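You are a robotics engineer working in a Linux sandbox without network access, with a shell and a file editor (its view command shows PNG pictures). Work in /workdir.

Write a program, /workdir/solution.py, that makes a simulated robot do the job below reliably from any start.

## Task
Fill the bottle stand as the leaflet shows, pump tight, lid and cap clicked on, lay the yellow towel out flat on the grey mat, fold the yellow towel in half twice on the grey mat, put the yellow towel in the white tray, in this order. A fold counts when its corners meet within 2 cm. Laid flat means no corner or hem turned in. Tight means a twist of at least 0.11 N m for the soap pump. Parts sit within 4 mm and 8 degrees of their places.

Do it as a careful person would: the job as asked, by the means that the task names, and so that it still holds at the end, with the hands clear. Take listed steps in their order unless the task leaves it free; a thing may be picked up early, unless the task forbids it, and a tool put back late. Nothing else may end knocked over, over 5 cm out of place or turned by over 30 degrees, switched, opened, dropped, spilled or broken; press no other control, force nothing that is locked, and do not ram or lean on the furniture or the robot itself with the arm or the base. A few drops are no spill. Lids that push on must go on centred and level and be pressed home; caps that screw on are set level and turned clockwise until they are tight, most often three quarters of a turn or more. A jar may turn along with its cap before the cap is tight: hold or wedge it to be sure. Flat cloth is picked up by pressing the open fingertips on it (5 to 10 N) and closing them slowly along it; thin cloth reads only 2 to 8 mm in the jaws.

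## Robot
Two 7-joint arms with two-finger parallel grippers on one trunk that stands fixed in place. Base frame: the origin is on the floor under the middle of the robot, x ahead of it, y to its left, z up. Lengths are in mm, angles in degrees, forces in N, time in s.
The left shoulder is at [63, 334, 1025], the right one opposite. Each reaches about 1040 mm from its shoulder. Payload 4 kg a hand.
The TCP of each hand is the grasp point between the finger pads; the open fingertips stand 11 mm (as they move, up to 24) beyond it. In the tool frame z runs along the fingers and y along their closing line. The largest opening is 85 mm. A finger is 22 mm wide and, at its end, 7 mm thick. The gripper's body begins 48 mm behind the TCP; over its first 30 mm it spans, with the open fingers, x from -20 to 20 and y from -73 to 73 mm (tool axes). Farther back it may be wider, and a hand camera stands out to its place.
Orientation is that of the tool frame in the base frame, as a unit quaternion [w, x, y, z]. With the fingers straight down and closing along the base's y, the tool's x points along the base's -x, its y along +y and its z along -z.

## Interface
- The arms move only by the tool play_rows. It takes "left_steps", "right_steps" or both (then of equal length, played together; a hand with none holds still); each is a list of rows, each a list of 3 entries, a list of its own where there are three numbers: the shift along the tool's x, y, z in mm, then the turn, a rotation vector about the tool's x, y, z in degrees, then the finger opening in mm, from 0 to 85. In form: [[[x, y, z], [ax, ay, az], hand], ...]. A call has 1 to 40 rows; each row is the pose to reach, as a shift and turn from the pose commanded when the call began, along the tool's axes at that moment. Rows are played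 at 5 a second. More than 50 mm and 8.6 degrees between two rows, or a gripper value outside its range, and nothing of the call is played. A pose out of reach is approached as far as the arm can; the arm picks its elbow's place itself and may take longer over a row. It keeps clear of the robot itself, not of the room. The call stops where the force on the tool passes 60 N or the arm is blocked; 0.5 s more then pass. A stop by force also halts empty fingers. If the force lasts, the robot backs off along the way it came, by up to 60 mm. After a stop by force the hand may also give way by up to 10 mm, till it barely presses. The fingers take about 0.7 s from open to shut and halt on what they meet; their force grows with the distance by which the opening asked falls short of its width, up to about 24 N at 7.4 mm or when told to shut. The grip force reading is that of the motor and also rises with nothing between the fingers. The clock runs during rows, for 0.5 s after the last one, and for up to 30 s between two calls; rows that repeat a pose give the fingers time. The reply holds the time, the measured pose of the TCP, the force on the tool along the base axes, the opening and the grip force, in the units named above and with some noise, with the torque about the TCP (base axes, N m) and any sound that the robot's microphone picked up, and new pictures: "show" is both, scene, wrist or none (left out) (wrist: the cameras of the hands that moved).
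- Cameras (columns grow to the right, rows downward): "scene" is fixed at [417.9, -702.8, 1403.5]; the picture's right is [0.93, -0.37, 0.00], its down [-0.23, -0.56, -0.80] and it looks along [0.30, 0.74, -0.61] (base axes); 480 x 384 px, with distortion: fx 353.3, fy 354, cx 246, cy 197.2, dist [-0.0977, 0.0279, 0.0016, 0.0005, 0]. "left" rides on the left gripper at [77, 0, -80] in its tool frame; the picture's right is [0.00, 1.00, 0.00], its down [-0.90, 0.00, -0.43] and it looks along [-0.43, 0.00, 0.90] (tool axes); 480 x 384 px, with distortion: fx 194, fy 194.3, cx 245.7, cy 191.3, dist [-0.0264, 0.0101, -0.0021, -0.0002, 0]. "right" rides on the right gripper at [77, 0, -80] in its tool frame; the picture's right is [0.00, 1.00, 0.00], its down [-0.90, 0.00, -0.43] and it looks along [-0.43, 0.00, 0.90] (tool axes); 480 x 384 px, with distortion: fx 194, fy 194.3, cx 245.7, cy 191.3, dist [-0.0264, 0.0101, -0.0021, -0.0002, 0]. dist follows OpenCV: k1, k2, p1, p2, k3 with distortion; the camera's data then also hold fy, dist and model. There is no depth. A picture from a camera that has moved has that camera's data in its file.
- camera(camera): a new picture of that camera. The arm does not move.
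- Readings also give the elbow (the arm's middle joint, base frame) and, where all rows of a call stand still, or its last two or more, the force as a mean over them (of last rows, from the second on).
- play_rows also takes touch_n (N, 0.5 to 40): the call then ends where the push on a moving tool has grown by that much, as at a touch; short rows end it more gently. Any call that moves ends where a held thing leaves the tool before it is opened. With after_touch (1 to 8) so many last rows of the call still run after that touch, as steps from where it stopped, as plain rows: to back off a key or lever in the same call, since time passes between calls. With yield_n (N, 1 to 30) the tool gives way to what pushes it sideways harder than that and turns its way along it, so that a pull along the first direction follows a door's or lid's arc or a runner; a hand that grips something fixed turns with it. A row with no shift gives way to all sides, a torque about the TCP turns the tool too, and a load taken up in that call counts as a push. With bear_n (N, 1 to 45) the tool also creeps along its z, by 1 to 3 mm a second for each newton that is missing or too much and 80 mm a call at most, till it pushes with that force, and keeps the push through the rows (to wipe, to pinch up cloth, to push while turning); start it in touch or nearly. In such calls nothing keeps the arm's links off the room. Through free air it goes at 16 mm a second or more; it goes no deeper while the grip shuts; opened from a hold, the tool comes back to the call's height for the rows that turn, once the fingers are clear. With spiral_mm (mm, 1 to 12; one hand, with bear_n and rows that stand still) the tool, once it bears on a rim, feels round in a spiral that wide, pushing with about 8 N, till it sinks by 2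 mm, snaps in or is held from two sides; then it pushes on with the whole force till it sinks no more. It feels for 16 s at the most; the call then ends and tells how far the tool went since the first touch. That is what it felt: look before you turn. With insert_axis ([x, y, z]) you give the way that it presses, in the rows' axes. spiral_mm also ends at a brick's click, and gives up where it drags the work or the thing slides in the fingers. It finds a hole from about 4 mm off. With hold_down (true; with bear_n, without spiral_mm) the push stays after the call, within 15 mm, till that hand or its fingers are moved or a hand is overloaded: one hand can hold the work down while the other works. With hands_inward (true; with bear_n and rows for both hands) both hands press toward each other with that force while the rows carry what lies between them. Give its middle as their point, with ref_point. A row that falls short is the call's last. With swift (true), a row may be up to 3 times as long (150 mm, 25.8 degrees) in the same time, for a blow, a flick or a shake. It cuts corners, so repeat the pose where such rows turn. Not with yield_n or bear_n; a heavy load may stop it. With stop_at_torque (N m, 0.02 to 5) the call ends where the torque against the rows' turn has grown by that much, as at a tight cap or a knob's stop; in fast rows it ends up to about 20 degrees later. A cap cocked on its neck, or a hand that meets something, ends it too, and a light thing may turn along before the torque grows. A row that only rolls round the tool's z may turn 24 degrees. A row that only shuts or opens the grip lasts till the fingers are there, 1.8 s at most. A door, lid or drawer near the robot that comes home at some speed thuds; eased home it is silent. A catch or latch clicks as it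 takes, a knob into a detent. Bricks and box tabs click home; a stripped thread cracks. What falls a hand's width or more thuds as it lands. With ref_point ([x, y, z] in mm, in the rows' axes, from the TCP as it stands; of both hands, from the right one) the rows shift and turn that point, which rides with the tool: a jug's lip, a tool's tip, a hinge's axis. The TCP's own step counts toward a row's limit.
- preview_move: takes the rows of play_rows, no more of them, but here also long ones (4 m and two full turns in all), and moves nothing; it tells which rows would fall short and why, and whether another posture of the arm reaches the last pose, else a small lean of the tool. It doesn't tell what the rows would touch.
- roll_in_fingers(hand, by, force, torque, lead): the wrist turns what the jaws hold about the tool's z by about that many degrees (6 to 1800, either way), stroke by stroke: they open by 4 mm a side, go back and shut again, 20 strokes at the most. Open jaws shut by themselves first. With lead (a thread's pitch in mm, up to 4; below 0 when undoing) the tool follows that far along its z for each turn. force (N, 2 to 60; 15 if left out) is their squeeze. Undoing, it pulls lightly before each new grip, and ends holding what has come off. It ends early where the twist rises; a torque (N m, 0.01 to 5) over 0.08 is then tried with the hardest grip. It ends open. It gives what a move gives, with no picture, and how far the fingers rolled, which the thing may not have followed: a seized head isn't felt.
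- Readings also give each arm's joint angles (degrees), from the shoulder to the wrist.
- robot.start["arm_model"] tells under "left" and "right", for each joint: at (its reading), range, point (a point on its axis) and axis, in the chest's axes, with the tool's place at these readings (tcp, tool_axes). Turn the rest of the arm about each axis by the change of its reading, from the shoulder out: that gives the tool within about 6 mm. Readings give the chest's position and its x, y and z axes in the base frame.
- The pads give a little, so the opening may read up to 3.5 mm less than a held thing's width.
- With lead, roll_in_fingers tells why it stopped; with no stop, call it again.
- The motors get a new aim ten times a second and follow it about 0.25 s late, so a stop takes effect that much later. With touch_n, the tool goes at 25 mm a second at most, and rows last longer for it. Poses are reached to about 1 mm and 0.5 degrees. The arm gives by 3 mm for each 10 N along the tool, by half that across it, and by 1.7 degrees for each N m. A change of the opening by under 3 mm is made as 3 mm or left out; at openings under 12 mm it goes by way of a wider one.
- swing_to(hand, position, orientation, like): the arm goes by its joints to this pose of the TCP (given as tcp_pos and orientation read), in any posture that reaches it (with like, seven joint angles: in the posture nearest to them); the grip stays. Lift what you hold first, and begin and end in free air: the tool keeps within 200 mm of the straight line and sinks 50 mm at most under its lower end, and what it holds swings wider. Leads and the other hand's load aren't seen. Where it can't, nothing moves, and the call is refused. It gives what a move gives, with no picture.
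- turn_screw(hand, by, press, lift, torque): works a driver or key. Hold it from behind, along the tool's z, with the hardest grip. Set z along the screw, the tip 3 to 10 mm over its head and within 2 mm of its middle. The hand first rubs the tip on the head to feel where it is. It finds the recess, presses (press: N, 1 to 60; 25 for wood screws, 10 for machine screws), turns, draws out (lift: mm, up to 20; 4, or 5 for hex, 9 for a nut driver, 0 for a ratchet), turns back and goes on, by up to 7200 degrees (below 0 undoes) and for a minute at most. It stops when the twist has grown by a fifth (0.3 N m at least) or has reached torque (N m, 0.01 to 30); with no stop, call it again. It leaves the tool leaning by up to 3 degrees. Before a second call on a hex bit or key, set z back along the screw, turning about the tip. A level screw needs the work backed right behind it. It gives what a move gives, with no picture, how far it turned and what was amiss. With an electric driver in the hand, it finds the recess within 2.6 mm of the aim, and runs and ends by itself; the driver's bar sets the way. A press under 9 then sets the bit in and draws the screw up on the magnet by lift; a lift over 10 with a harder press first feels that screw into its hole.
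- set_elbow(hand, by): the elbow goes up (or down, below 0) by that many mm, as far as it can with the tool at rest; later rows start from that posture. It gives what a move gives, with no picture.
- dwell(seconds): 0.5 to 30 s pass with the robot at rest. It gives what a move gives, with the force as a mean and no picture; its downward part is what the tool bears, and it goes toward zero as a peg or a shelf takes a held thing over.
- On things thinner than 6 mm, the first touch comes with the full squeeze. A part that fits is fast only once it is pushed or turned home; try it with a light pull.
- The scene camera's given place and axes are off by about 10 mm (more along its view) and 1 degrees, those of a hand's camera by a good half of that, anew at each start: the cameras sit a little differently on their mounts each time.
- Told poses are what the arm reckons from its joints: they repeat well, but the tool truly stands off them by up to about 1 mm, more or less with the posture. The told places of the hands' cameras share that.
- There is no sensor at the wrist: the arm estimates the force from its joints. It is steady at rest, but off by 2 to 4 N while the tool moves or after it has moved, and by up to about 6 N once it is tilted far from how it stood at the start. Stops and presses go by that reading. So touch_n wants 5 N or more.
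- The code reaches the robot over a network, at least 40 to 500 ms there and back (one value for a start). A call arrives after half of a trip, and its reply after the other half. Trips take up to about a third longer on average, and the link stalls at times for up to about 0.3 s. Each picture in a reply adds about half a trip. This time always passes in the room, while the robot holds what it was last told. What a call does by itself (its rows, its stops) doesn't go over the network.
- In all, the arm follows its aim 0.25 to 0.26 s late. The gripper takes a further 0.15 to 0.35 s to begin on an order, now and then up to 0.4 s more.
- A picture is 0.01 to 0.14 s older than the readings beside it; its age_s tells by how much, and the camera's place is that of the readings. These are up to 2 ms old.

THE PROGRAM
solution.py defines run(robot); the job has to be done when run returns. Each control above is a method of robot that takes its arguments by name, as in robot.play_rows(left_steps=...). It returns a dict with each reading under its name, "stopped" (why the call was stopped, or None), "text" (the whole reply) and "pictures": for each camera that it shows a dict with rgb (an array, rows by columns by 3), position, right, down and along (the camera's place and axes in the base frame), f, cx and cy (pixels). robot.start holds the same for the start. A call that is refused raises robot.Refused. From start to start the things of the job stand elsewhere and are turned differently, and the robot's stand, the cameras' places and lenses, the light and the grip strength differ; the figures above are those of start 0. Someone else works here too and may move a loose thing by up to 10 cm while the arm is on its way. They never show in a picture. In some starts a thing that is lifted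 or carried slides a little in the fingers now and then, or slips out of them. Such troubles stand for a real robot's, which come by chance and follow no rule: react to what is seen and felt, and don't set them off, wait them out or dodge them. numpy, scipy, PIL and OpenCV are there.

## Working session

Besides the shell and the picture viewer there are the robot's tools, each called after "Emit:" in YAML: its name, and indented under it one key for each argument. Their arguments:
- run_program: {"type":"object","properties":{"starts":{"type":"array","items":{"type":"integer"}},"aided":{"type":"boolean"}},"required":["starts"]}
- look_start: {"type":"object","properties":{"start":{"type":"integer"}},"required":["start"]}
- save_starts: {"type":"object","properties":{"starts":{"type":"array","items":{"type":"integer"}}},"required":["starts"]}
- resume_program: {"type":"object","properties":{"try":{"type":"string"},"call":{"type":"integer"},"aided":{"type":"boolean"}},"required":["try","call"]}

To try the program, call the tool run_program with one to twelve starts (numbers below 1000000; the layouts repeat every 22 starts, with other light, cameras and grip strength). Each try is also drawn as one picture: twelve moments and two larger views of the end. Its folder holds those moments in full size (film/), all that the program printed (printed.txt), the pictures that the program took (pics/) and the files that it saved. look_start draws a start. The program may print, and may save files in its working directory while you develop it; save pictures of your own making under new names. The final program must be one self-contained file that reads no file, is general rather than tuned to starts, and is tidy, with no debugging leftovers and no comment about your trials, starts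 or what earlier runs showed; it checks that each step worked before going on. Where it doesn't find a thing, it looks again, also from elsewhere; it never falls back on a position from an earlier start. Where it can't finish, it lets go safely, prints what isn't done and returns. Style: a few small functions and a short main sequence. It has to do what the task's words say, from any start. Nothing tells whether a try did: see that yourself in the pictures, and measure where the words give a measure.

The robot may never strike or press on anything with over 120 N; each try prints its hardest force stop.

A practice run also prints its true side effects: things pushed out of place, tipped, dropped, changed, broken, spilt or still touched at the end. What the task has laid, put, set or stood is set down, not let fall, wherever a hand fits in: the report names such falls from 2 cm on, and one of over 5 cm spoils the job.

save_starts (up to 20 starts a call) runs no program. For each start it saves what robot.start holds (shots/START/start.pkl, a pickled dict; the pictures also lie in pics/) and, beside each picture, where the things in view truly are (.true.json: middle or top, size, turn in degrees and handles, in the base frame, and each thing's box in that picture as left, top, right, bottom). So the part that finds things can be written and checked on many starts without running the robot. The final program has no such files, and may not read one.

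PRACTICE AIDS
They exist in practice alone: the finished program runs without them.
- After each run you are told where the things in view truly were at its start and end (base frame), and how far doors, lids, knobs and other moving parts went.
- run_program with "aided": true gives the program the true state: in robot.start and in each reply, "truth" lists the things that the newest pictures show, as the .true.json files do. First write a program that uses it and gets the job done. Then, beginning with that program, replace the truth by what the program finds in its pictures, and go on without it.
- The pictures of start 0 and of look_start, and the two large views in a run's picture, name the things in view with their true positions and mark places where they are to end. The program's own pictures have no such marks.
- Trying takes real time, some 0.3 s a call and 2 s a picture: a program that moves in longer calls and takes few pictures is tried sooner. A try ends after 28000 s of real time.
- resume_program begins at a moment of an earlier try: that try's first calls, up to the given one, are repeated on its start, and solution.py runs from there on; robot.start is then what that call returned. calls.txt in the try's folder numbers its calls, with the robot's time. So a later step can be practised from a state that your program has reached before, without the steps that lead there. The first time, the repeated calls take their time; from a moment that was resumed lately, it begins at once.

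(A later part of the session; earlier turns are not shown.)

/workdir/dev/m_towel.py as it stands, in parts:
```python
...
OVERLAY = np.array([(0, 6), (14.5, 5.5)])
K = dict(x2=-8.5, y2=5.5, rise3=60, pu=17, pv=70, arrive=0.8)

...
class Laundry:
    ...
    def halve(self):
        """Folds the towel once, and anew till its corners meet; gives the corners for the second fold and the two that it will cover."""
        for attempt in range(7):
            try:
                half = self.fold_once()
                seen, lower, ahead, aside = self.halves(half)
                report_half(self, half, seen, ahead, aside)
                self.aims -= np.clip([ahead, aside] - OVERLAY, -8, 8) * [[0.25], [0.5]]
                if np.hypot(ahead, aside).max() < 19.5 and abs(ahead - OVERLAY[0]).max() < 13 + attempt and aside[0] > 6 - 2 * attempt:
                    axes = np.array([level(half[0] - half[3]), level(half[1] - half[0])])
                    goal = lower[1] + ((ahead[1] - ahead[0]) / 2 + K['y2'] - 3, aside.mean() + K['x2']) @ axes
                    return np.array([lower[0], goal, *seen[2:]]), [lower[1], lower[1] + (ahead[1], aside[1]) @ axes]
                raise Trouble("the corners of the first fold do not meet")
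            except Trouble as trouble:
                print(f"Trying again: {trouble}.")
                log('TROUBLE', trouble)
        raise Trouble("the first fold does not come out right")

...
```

```bash
cd /workdir && sed -i "s/K\['y2'\] - 3, aside/K['y2'], aside/; s/y2=5.5, rise3/y2=4, rise3/" dev/m_towel.py && sed -n 1,413p dev/m_stand.py
```

```text
# ---------------------------------------------------------------- the bottle stand

STANDING = [3, 3, 0.01, 0.01, 0.01, 5]
LOOSE = [3, 3, 3, 4, 4, 4]
SPARE, RUN_IN = 16.0, 36.0
STROKE, SLIP, NOZZLE_PLAY, THREAD, PITCH = 70, 30, 42, 720, 3.0
HOPS = [0 * UP] + [radius * toward(a + 15 * radius) for radius in (2, 4) for a in range(0, 360, 60)]
Seat = namedtuple("Seat", "base offset entry slack turns")


def place_of(seat):
    return seat.base.place(np.array(seat.offset, float))


def make_things():
    """The stand, its parts and the pump's holder. Labels, slots and nozzle point along -x."""
    nozzle = block(np.linspace(-33.7, -5, 6), (-3.2, 3.2), (37.5, 43))
    return (Thing("bottle stand", [(block((-35.8, 35.8), (-101, 101), (0, 26)), WOOD)], sides=2),
            Thing("soap bottle", [(block((-25.8, 25.8), (-25.8, 25.8), (0, 88.5)), PINK), (drum((11.8, 88.5), (11.8, 103)), PINK)],
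                  [(68, 14, 52)], label=(76, 44, 68), sides=4),
            Thing("freshener jar", [(drum((26.7, 0), (26.7, 45.5)), GREEN), (drum((21.2, 45.5), (21.2, 54.3)), GREEN)],
                  [(36, 9, 53)], label=(86, 24, 40)),
            Thing("gargle bottle", [(drum((20.6, 0), (20.6, 59.5), (11, 68.5)), DARK), (drum((13.7, 76), (13.7, 87.3)), WHITE)],
                  [(50, 12, 41)], label=(120, 29, 51)),
            Thing("dosing cap", [(drum((16.6, 0), (16.5, 24)), BLUE)], [(14, 8, 34)]),
            Thing("vented lid", [(drum((26.2, 0), (26.6, 18)), WHITE)], [(11, 7, 53)]),
            Thing("soap pump", [(drum((15.5, 0), (15.5, 18)), WHITE), (drum((11, 34), (11, 44)), WHITE), (nozzle, WHITE),
                                (drum((4.5, 18), (4.5, 34), step=45), WHITE),
                                (drum(*((2.5, z) for z in np.linspace(-77, 0, 8)), step=45), WHITE)],
                  [(12, 6, 31), (-22, 6, 5), (-42, 6, 5)], sides=1),
            Thing("pump holder", [(drum((29, 0), (29, 8)), STEEL), (drum((11, 8), (11, 102)), STEEL)]))


def turn_to_label(bottle, views, others):
    """Turns a bottle's model about its axis till its label lies where the views show it."""
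    span, low, high = bottle.label
    side, azimuths = bottle.solids[0], np.arange(0, 360, 2)
    outward = np.array([toward(a) for a in azimuths])
    reach = outward @ side.normals.T / np.where(abs(side.normals[:, 2]) < 0.1, -side.offsets, np.inf)
    normals = side.normals[reach.argmax(1)] @ bottle.R.T
    points = bottle.place(outward / reach.max(1)[:, None] + np.linspace(low, high, 7)[:, None, None] * UP)
    votes = weights = 0.0
    for view in views:
        weight = (np.clip((unit(view.position - points) * normals).sum(-1) - 0.12, 0, 1) ** 2 * view.shows(points, others)).mean(0)
        seen = view.colours(points)
        paper = (PAPER(seen) & ~side.colour(seen)).mean(0) > 0.4
        votes, weights = votes + weight * np.where(paper, 1, -1), weights + weight
    turns = np.arange(0, 360, 90 if bottle.sides else 2) + 0.0
    covered = abs(wrap(azimuths - 180 - turns[:, None])) < span / 2
    bottle.R = bottle.R @ turn(turns[(covered @ (votes / (weights + 0.01))).argmax()] * UP)


def turn_to_slots(lid, views):
    """Turns the lid's model till its slots lie on the dark stripes."""
    along, across = np.meshgrid(np.linspace(-12, 12, 9), np.arange(-10.5, 11, 3.5))
    stripes = np.stack([along, across, np.full_like(along, 18)], -1)
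    turns = [lid.R @ turn(azimuth * UP) for azimuth in range(0, 180, 2)]
    lid.R = max(turns, key=lambda R: sum(view.colours(lid.p + stripes @ R.T).mean((1, 2)) @ [3, -4, 3, -4, 3, -4, 3] for view in views))


def turn_to_nozzle(pump, views):
    """Turns the upright pump's model till its nozzle lies where the views show it."""
    out, aside = np.meshgrid(np.linspace(18, 31, 6), (-8, -1.5, 1.5, 8))
    lines = np.stack([-out, aside, np.full_like(out, 41)], -1)
    turns = [pump.R @ turn(azimuth * UP) for azimuth in range(0, 360, 3)]
    pump.R = max(turns, key=lambda R: sum(WHITE(view.colours(pump.p + lines @ R.T)).mean(1) @ [-2, 3, 3, -2] for view in views))
    fit(pump, views, [1, 1, 1, 0.01, 0.01, 5], reaches=(4, 2, 2))


def grasps(part):
    """Ways to hold a part as it rests: place and axes of the tool in the part's axes, width, and which grip it is."""
    if part.upright():
        ways = [aim(azimuth, tilt) for azimuth in range(0, 360, 90 if part.sides == 4 else 15) for tilt in (0, 10, 20, 32, -10, -20, -32)]
    else:
        azimuth = wrap(heading(part.R[2]))
        azimuth -= wrap(azimuth, 90) if part.sides == 4 else 0
        ways = [aim(azimuth + 90 + 90 * side, side * tilt) for side in (1, -1) for tilt in (0, 15, 30, 45, 52, 60, 68, 80, 90, 100, 115, 130)]
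    own = part.moved(np.zeros(3), np.eye(3)).points()
    for (number, (height, depth, width)), R in product(enumerate(part.grips[:1] if part.upright() else part.grips), ways):
        p = height * UP - (tip_length(width) - depth) * R[:, 2]
        if Body(finger_solids(width + 6), p, R).gap(own) > 1:
            yield p, R, width, number


def leaflet(foot, R):
    """The room that the leaflet takes as it leans back from its foot."""
    return Body([Solid(np.r_[block((0, 310), (-230, 230), [-5]), block((142, 310), (-230, 230), [260])])], foot, R)


def gap_between(first, second):
    return min(first.gap(second.points()), second.gap(first.points()))


def find_stand(stand, hand, mat, views, others=()):
    """Finds the stand in the views, or else in new ones from round the mat."""
    table, views = mat.p[2] - MAT_THICKNESS, list(views)
    for side in (90, 60, -90, 0, None):
        if find(stand, views, frame(mat.p, 0).grid(640, 5.0), stand.rests(table), others, STANDING) > 0.25:
            return face_away(stand, 180)
        if side is not None:
            target = mat.place(320 * toward(side))
            views += [look(hand, target, hand.bearing(target) + azimuth, 140, 340, table + HEADROOM + 10) for azimuth in (-30, 30)]
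    raise Trouble("the bottle stand is not to be seen")


class Bench:
    """The bottle stand, the things about it and the hand that works there."""

    def __init__(self, rig, mat, views):
        self.rig, self.mat, self.hold, self.done = rig, mat, None, set()
        self.things = self.stand, self.soap, self.jar, self.gargle, self.cap, self.lid, self.pump, self.holder = make_things()
        find_stand(self.stand, rig.nearest(mat.p), mat, views)
        self.hand = rig.nearest(self.stand.p)
        self.table = mat.p[2] - MAT_THICKNESS
        self.seats = {self.jar: Seat(self.stand, (0, -2.5, 6), 20, 8, [0]),
                      self.gargle: Seat(self.stand, (0, -69, 6), 20, 8, [0]),
                      self.soap: Seat(self.stand, (0, 65, 6), 20, 8, [0]),
                      self.pump: Seat(self.soap, (0, 0, 94.5), 86, 14, [0]),
                      self.lid: Seat(self.jar, (0, 0, 47), 8, 2.5, [0, 180]),
                      self.cap: Seat(self.gargle, (0, 0, 68), 20, 4, range(0, 360, 15))}
        self.rack = Seat(self.holder, (0, 0, 88), 92, 40, range(-150, 181, 30))

    def seat_of(self, part):
        return place_of(self.seats[part])

    def others(self, *left_out):
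        return [thing for thing in self.things if thing.p is not None and thing not in left_out]

    def obstacles(self, *left_out):
        """The other things, and the leaflet that leans back behind the stand."""
        return self.others(*left_out) + [leaflet(self.stand.at(88, 0), self.stand.R)]

    def look(self, target, azimuth, aside, above):
        return look(self.hand, target, self.hand.bearing(target) + azimuth, aside, above, self.table + HEADROOM + 10)

    # Seeing

    def confirm(self, thing, views):
        """Fits a thing near where it was; tells whether it is there."""
        p, R = thing.p, thing.R
        seen = fit(thing, views, STANDING if thing.R[2, 2] > 0.9999 and thing is not self.pump else LOOSE, self.others(thing))[0]
        log('CONFIRM', thing.name, f'{seen:.2f}', thing.p - p, turn_of(thing.R @ R.T))
        if seen < 0.3 or norm(thing.p - p) > 12:
            thing.p, thing.R = p, R
            return False
        return True

    def check_unmoved(self, thing, view):
        """Makes sure that a view does not gainsay where a thing is thought to be; tells where it shows it."""
        twin, others = thing.moved(thing.p, thing.R), self.others(thing)
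        if sum(len(outline(twin, solid, view, others)[0]) for solid in twin.solids) < 30:
            return thing
        seen = fit(twin, [view], STANDING, others)[0]
        log('UNMOVED', thing.name, f'{seen:.2f}', twin.p - thing.p)
        if seen < 0.25 or norm(twin.p - thing.p) > 6.5:
            raise Trouble(f"the {thing.name} has moved")
        return twin if seen > 0.6 and norm(twin.p - thing.p) < 3.5 else thing

    def search(self, thing, views, least):
        """Finds a thing anew by at least that share of its outline: standing or lying on the table or, after a fall, on the stand."""
        grid = frame(self.stand.at(-110, 0), 0).grid(400, 4.0)
        choices = [(self.table, 0, STANDING)]
        if thing in self.seats:
            seat, top = self.seat_of(thing)[2] if self.seats[thing].base.p is not None else self.table, self.table + 26
            choices += [(self.table + 5, 90, LOOSE), (seat, 0, LOOSE), (top, 0, LOOSE), (seat, 22, LOOSE), (top, 90, LOOSE)]
        if thing is self.pump:
            choices[:2] = choices[1], (self.table + 10, 0, [3, 3, 3, 1, 1, 8])
        best, others = (least, None, thing.R), self.obstacles(thing, thing is self.pump and self.holder)
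        for floor, tilt, spread in choices:
            seen = find(thing, views, grid, thing.rests(floor, tilt), others, spread)
            best = max(best, (seen, thing.p, thing.R), key=lambda found: found[0])
            if seen > 0.5:
                break
        seen, thing.p, thing.R = best
        if thing.p is not None and thing.p[2] < self.table + 1 and abs(self.mat.local(thing.p)[:2]).max() < MAT_SIZE / 2:
            thing.p = at_height(thing.p, self.mat.p[2])
        log('SEARCH', thing.name, f'{seen:.2f}', thing.p, thing.R[:, 0] * 100, thing.R[:, 2] * 100)

    def survey(self):
        """Finds all things, looking from more places while one is missing."""
        views, middle = [], self.stand.at(-110, 40)
        for least, places in ((0.5, [(0, 0, 0, 70, 370), (0, 0, 60, 180, 290), (0, 0, -60, 180, 290)]),
                              (0.28, [(0, 160, 0, 40, 300), (0, -160, 0, 40, 300), (80, 0, 0, 20, 300)])):
            views += [self.look(middle + self.stand.R @ (ahead, left, 0), *way) for ahead, left, *way in places]
            before = self.stand.moved(self.stand.p, self.stand.R)
            if not self.confirm(self.stand, views):
                find_stand(self.stand, self.hand, self.mat, views, self.others(self.stand))
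            for thing in self.things[1:]:
                if thing in self.done:
                    thing.p, thing.R = self.stand.place(before.local(thing.p)), self.stand.R @ before.R.T @ thing.R
                elif thing is self.holder and self.pump.p is not None and self.pump.upright() and self.pump.p[2] < self.table + 95:
                    thing.p = at_height(self.pump.p, self.table)
                elif thing.p is None or not self.confirm(thing, views):
                    self.search(thing, views, least)
            if len(self.others()) == len(self.things):
                return

    def inspect(self, thing):
        """Takes a close look at a thing from three sides and finds its front; near its seat, sees to its base too."""
        for _ in range(3):
            if thing.p is not None:
                views = [self.look(thing.points().mean(0), side, 150, 200) for side in (-100, 0, 100)]
                near = thing in self.seats and norm(thing.p - self.seat_of(thing)) < 15
                if self.confirm(thing, views):
                    if near:
                        self.confirm(self.seats[thing].base, views)
                    if thing.label:
                        turn_to_label(thing, views, self.others(thing))
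                    elif thing is self.lid:
                        turn_to_slots(thing, views)
                    elif thing is self.pump and thing.upright():
                        turn_to_nozzle(thing, views)
                    report(self.rig.robot, self, 'inspect', [thing])
                    return
            self.survey()
        raise Trouble(f"the {thing.name} is not to be seen")

    def sits(self, part):
        """Whether a part is on its seat, level and the right way round."""
        facing = heading(part.R[:, 0]) - heading(self.stand.R[:, 0])
        return (norm(part.p - self.seat_of(part)) < 7 and angle_between(part.R[:, 2], UP) < 8
                and (part in (self.pump, self.cap) or min(abs(wrap(facing - a)) for a in self.seats[part].turns) < 4.5))

    # Planning

    def rate(self, p, R, opening, rise, obstacles):
        """How well the hand gets to a pose from above: 1 is with ease, under 0 not at all."""
        ease = -1 if abs(R[2, 1]) > 0.15 else min(self.hand.ease(q, R, 25) for q in (p, p + rise * UP))
        if ease <= 0:
            return -1.0
        points = hand_points(p, R, opening)
        column = np.concatenate([points - back * R[:, 2] + up * UP for back, up in ((0, 0), (18, 0), (RUN_IN, 0), (RUN_IN, 25), (RUN_IN, 55))])
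        column = column[column[:, 2] < max(points[:, 2].min() + 1, self.table + HEADROOM)]
        gap = min(body.gap(column) for body in obstacles)
        return min(0.8, 2 * ease, (gap - 1) / 7, (points[:, 2].min() - self.table - 1) / 1.5) - 0.002 * angle_between(R[:, 2], -UP)

    def rates(self, part, holds, p, R, rise):
        obstacles = [body for body in self.obstacles(part) if body.gap(p) < 200] + [part.moved(p, R)]
        return np.array([self.rate(p + R @ place, R @ axes, width + SPARE, rise, obstacles) for place, axes, width, _ in holds])

    def stopovers(self, part, R):
        """Poses on the mat, clear of other things and at a handy distance, for a part that has these axes."""
        places = self.mat.grid(88, 22).reshape(-1, 3)
        near = [min(other.gap(place + 20 * UP) for other in self.others(part)) for place in places]
        place = places[np.argmin(abs(norm((places - self.hand.shoulder)[:, :2]) - 600) + 5 * np.maximum(0, 150 - np.array(near))
                                 + 0.3 * norm(places - self.stand.p))]
        for azimuth in range(0, 360, 30):
            axes = turn(azimuth * UP) @ (R if part is self.pump else np.eye(3))
            shape = part.moved(np.zeros(3), axes).points()
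            yield place - at_height(shape.mean(0), shape[:, 2].min()), axes

    def plan(self, part):
        """A grasp that takes a part to its seat, or else to a handier pose in the holder or on the mat: grasp, place, axes, seat."""
        holds, own = list(grasps(part)), part.moved(np.zeros(3), np.eye(3))
        goals = [(seat, self.stand.R @ turn(a * UP), (seat is self.rack) * (0.2 + abs(a) / 2000))
                 for seat in [self.seats[part]] + [self.rack] * (part is self.pump and self.holder.p is not None) for a in seat.turns]
        now = self.rates(part, holds, part.p, part.R, 30)
        usable = np.array([number == 0 and not (part is self.pump and own.hides(place + axes @ self.hand.camera, np.array([-83 * UP]), 0.0)[0])
                           for place, axes, _, number in holds])
        seated = np.array([np.where(usable, self.rates(part, holds, place_of(seat) + 5 * UP, R, seat.entry + 5), -1) for seat, R, _ in goals])
        detours = np.array([[detour] for *_, detour in goals])
        direct = np.minimum(now, seated) - detours
        which, hold = np.unravel_index(direct.argmax(), direct.shape)
        seat, R, _ = goals[which]
        best = direct.max(), holds[hold], place_of(seat), R, seat
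        if best[0] < 0.35 and not (part is self.pump and part.upright()):
            for place, R in self.stopovers(part, part.R):
                there = self.rates(part, holds, place, R, 30)
                onward = (np.minimum(there, seated) - detours).max() if part.upright() or part is self.pump else 1.0
                score = min(np.minimum(now, there).max(), onward) - 0.2
                if score > best[0]:
                    best = score, holds[np.minimum(now, there).argmax()], place, R, None
        log('PLAN', part.name, f'{best[0]:.2f} direct {direct.max():.2f} now {now.max():.2f} seat {seated[0].max():.2f}', best[4] and best[4].base.name, best[1][3],
            'pick', part.R @ best[1][1][:, 0] * 100, part.R @ best[1][1][:, 2] * 100, 'put', best[3] @ best[1][1][:, 0] * 100, best[3] @ best[1][1][:, 2] * 100)
        if best[0] < -0.15:
            raise Trouble(f"there is no way to take hold of the {part.name}")
        return best[1:]

    # Handling

    def follow_hand(self, part):
        part.p, part.R = self.hand.p + self.hand.R @ self.hold[0], self.hand.R @ self.hold[1]

    def tool_for(self, p, R):
        """The pose of the tool that has the held part at this one."""
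        axes = R @ self.hold[1].T
        return p - axes @ self.hold[0], axes

    def pick(self, part, grasp):
        hand, rig, (place, axes, width, _) = self.hand, self.rig, grasp
        p, R = part.place(place), part.R @ axes
        start = p - RUN_IN * R[:, 2]
        over = start + max(0, part.points()[:, 2].max() + 12 - hand_points(start, R, width + SPARE)[:, 2].min()) * UP
        rig.fly(hand, over, hand.within_reach(over, R), 85, self.table + HEADROOM + 30)
        self.check_unmoved(part, photograph(hand))
        rig.follow({hand: [(q, hand.within_reach(q, R), width + SPARE) for q in (over, over, start, start)]}, step=15)
        rig.go(hand, start, R)
        if rig.feel(hand, p, 8.0) > 3:
            raise Trouble(f"the fingers met something at the {part.name}")
        rig.go(hand, opening=0)
        log('GRIP', part.name, hand.read('width'), hand.read('grip_force'), hand.read('ft_force'), hand.pose()[0] - p)
        if abs(hand.read("width") - width + 0.5) > 3:
            raise Trouble(f"the fingers missed the {part.name}")
        p, R = hand.p, hand.R
        middle = (part.at(0, 0, place[2]) - p) @ R
        self.hold = (part.p - p) @ R - (0, middle[1], 0), R.T @ part.R

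    def carry(self, part, p, R):
        """Takes the held part to a pose, nowhere higher than it must go to clear the table and the other things."""
        hand, obstacles, goal = self.hand, self.obstacles(part), self.tool_for(p, R)

        def clear(place, axes):
            axes = hand.within_reach(place, axes)
            load, points = part.moved(place + axes @ self.hold[0], axes @ self.hold[1]), hand_points(place, axes, hand.read("width"))
            return (min(load.points()[:, 2].min() - 10, points[:, 2].min()) > self.table + 6
                    and all(min(body.gap(points), gap_between(body, load)) > 9 for body in obstacles if body.gap(place) < 200))

        at, turned = hand.line((hand.p, hand.R), goal)
        poses = [at(share) for share in np.linspace(0, 1, 2 + int(max(norm(goal[0] - hand.p) / 20, turned / 5)))]
        heights = [next((z for z in hand.p[2] + np.arange(6, 300, 8) if clear(at_height(q, z), axes)), hand.p[2] + 300) for q, axes in poses]
        way = [(at_height(q, z), axes) for (q, axes), z in zip(poses, ndimage.maximum_filter1d(heights, 3))]
        self.rig.follow({hand: [(q, hand.within_reach(q, axes), None) for q, axes in way] + [(*goal, None)] * 2}, step=25)
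        self.follow_hand(part)

    def let_go(self):
        hand, self.hold = self.hand, None
        self.rig.go(hand, opening=min(85, hand.read("width") + SPARE))
        clear = hand.p - RUN_IN * hand.R[:, 2]
        way = chain([hand.p, clear, at_height(clear, max(clear[2] + 20, self.table + HEADROOM + 30))], 4)
        self.rig.follow({hand: [(p, hand.within_reach(p, hand.R), None) for p in way]})

    def set_down(self, part, p, R):
        """Puts the held part on a free place."""
        self.carry(part, p + 18 * UP, R)
        self.rig.feel(self.hand, self.hand.p - 24 * UP)
        part.p, part.R = p, R
        self.let_go()

    def sight_slide(self, part):
        """Sees how far the part has slid in the fingers; gives the view."""
        self.follow_hand(part)
        view, twin = photograph(self.hand), part.moved(part.p, part.R)
        seen = fit(twin, [view], [0.01, 0.01, 6, 0.01, 0.01, 0.01], self.others(part), (14, 6, 3))[0]
        log('SLIDE', part.name, f'{seen:.2f}', twin.p - part.p); report(self.rig.robot, self, 'held', [part])
        if seen > 0.15:
            part.p, self.hold = twin.p, ((twin.p - self.hand.p) @ self.hand.R, self.hold[1])
        return view

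    def insert(self, part, seat, R):
        """Lowers the held part into or onto its base, hopping about where it meets the rim."""
        hand, rig, base = self.hand, self.rig, seat.base
        self.carry(part, place_of(seat) + (seat.entry + 14) * UP, R)
        base.p = self.check_unmoved(base, self.sight_slide(part)).p
        p, height = place_of(seat), seat.entry + 9
        for hop in HOPS:
            rig.follow({hand: [(at_height(hand.p, hand.p[2] + 3 * bool(hop.any())), None, None),
                               (*self.tool_for(p + hop + height * UP, R), None)]}, step=10)
            rig.go(hand, *self.tool_for(p + hop + (height - 1) * UP, R))
            rig.feel(hand, hand.p - (height + 8) * UP)
            self.follow_hand(part)
            log('INSERT', part.name, part.p - p, turn_of(part.R @ R.T), hand.read('ft_force'))
            if part.p[2] > p[2] + 2:
                rig.press(hand, 8)
                self.follow_hand(part)
                log('PRESS', part.name, part.p - p, hand.read('ft_force'))
            if part.p[2] > p[2] + seat.slack and not hop.any():
                self.sight_slide(part)
            if part.p[2] < p[2] + seat.slack:
                part.p, part.R = at_height(part.p, p[2]), R
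                return self.let_go()
            height = part.p[2] - p[2] + 9
        rig.go(hand, *self.tool_for(at_height(part.p, p[2] + seat.entry + 14), R), step=10)
        raise Trouble(f"the {part.name} does not go home")

    def park(self, part, rested):
        """Frees the hand after a mishap; a part that it still holds is put down as it rested before."""
        if self.hold:
            self.rig.play({self.hand: [(self.hand.p, self.hand.R, 0)] * 5})
        if not self.hold or self.hand.read("width") < 2:
            self.let_go()
        elif part is self.pump and rested[2, 2] > 0.9:
            self.insert(part, self.rack, rested)
        else:
            hold = [(-self.hold[0] @ self.hold[1], self.hold[1].T, self.hand.read("width"), 0)]
            self.set_down(part, *max(self.stopovers(part, rested), key=lambda pose: self.rates(part, hold, *pose, 30)[0]))

    def bring(self, part):
        """Takes a part to its seat, by way of the mat if need be, till it is seen to sit there."""
        self.inspect(self.seats[part].base)
        for _ in range(9):
            self.inspect(part)
            if self.sits(part):
                return self.done.add(part)
            before = part.p, part.R
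            grasp, p, R, seat = self.plan(part)
            try:
                self.pick(part, grasp)
                if seat:
                    self.insert(part, seat, R)
                else:
                    self.set_down(part, p, R)
            except Trouble as trouble:
                print(f"Trying again: {trouble}.")
                log('TROUBLE', trouble)
                part.p, part.R = before
                with suppress(Trouble):
                    self.park(part, before[1])
                part.p = None
                self.survey()
        raise Trouble(f"the {part.name} does not get to its place")
```

```bash
cd /workdir && sed -n 459,560p dev/m_stand.py; cat dev/devlog.py; wc -l dev/m_*.py
```

```text
        stop = rig.play({hand: [(*pose(a, tilt), 0) for a in azimuths]}, bear_n=8, insert_axis=(-UP @ hand.R).tolist(), stop_at_torque=0.6)
        turned = turn_of(hand.R @ start.T)[2]
        log('TURNED', turned, bool(stop), hand.read('ft_force'), hand.read('torque').tolist(), hand.p - p)
        pump.R = turn(turned * UP) @ pump.R
        pump.p = pump.p + PITCH * turned / 360 * UP
        rig.go(hand, opening=85)
        log('OPENED', hand.read('torque').tolist())
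        return turned

    def turn_pump(self, by):
        """Turns the pump stroke by stroke and looks at it; tells how far the fingers turned and how far it lags behind them."""
        turned = 0.0
        with suppress(Trouble):
            for _ in range(16):
                if abs(by - turned) > 2.5:
                    turned += self.stroke(by - turned)
        self.let_go()
        reckoned = self.pump.R
        self.inspect(self.pump)
        log('LAG', turned, turn_of(self.pump.R @ reckoned.T)[2], self.pump.p - self.seat_of(self.pump))
        return turned, turn_of(self.pump.R @ reckoned.T)[2]

    def tighten(self):
        """Sets the pump on with its nozzle to the front, where the thread ends too, and screws it down till its collar slips in the grip."""
        self.bring(self.pump)
        left = THREAD + 0.75 * SLIP
        for _ in range(14):
            turned, lag = self.turn_pump(-max(left, SLIP))
            left += turned + lag
            if lag > 0.4 * SLIP and self.pump.p[2] < self.seat_of(self.pump)[2] - 4:
                return
        raise Trouble("the pump does not get tight")


# ---- development aids
import os, time, pickle, json, re, traceback
START = int(re.search(r'start(\d+)', os.getcwd()).group(1)) if re.search(r'start(\d+)', os.getcwd()) else -1
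_LOG = open('log.txt', 'a') if START >= 0 else None
np.set_printoptions(precision=1, suppress=True, linewidth=200)
def log(*a):
    print(*[round(float(x), 2) if isinstance(x, (float, np.floating)) else x for x in a], file=_LOG, flush=True)
class Spy:
    def __init__(s, robot):
        s._r = robot; s.start = robot.start; s.Refused = robot.Refused; s.n = 0; s.t0 = time.time(); s.last = robot.start; s.truth = robot.start.get('truth'); s.T = {}; s.rig = None
        s.note(s.truth)
    def note(s, truth):
        for t in truth or []: s.T.setdefault(t['name'], {}).update(t)
    def __getattr__(s, name):
        def call(**kw):
            try:
                r = getattr(s._r, name)(**kw)
            except s.Refused as e:
                log('REFUSED', name, e); raise
            s.n += 1
            if 'time_s' in r: s.last = r
            if r.get('truth') is not None: s.truth = r['truth']; s.note(s.truth)
            hs = [h for h in ('left', 'right') if h + '_steps' in kw or kw.get('hand') == h]
            o = {k: (v if not isinstance(v, list) else np.round(v, 2).tolist()) for k, v in kw.items() if not k.endswith('_steps')}
            msg = f"#{s.n} t={r.get('time_s')} rt={time.time()-s.t0:.0f} {name} {o}"
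            if 'time_s' in r:
                for h in hs:
                    msg += f" | {h[0]} n={len(kw.get(h+'_steps',[]))} p={r[h+'_tcp_pos']} w={r[h+'_width']} gf={r[h+'_grip_force']} F={r[h+'_ft_force']} Tz={r[h+'_torque'][2]} q={np.round(r[h+'_joint angles']).astype(int).tolist()}"
            extra = [l for l in r['text'].split('\n') if not re.match(r'(left_|right_|chest|time_s|taken|left joints allow|right joints allow)', l)]
            log(msg, *(['>>', *extra] if extra else []))
            for cam, pic in r['pictures'].items():
                os.makedirs('v', exist_ok=True)
                h = getattr(s.rig, cam, None)
                pickle.dump({'cam': cam, 'pic': pic, 'state': {k: v for k, v in s.last.items() if k not in ('pictures', 'arm_model', 'truth')}, 'truth': r.get('truth'),
                             'mount': h and h.mount, 'gain': h and h.gain}, open(f'v/{s.n:03d}_{cam}.pkl', 'wb'))
            return r
        return call
    def thing(s, name, key='centre'):
        return next((t for t in s.truth if t['name'] == name and key in t), None)
def report(robot, bench, tag, things=None):
    for t in things or bench.things:
        k = robot.T.get(t.name)
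        if k is None or t.p is None: log('TRUTH', tag, t.name, 'missing', t.p, k); continue
        q = t.local(t.points()); c = t.place((q.min(0) + q.max(0)) / 2)
        log('TRUTH', tag, t.name, 'err', c - k['centre'], 'yaw', wrap(heading(t.R[:, 0]) - k['yaw'] - 90), 'true', k['centre'], k['yaw'], k['tilt'])
   164 dev/m_geometry.py
    51 dev/m_main.py
   225 dev/m_motion.py
   490 dev/m_stand.py
   118 dev/m_things.py
   729 dev/m_towel.py
   189 dev/m_view.py
  1966 total
```

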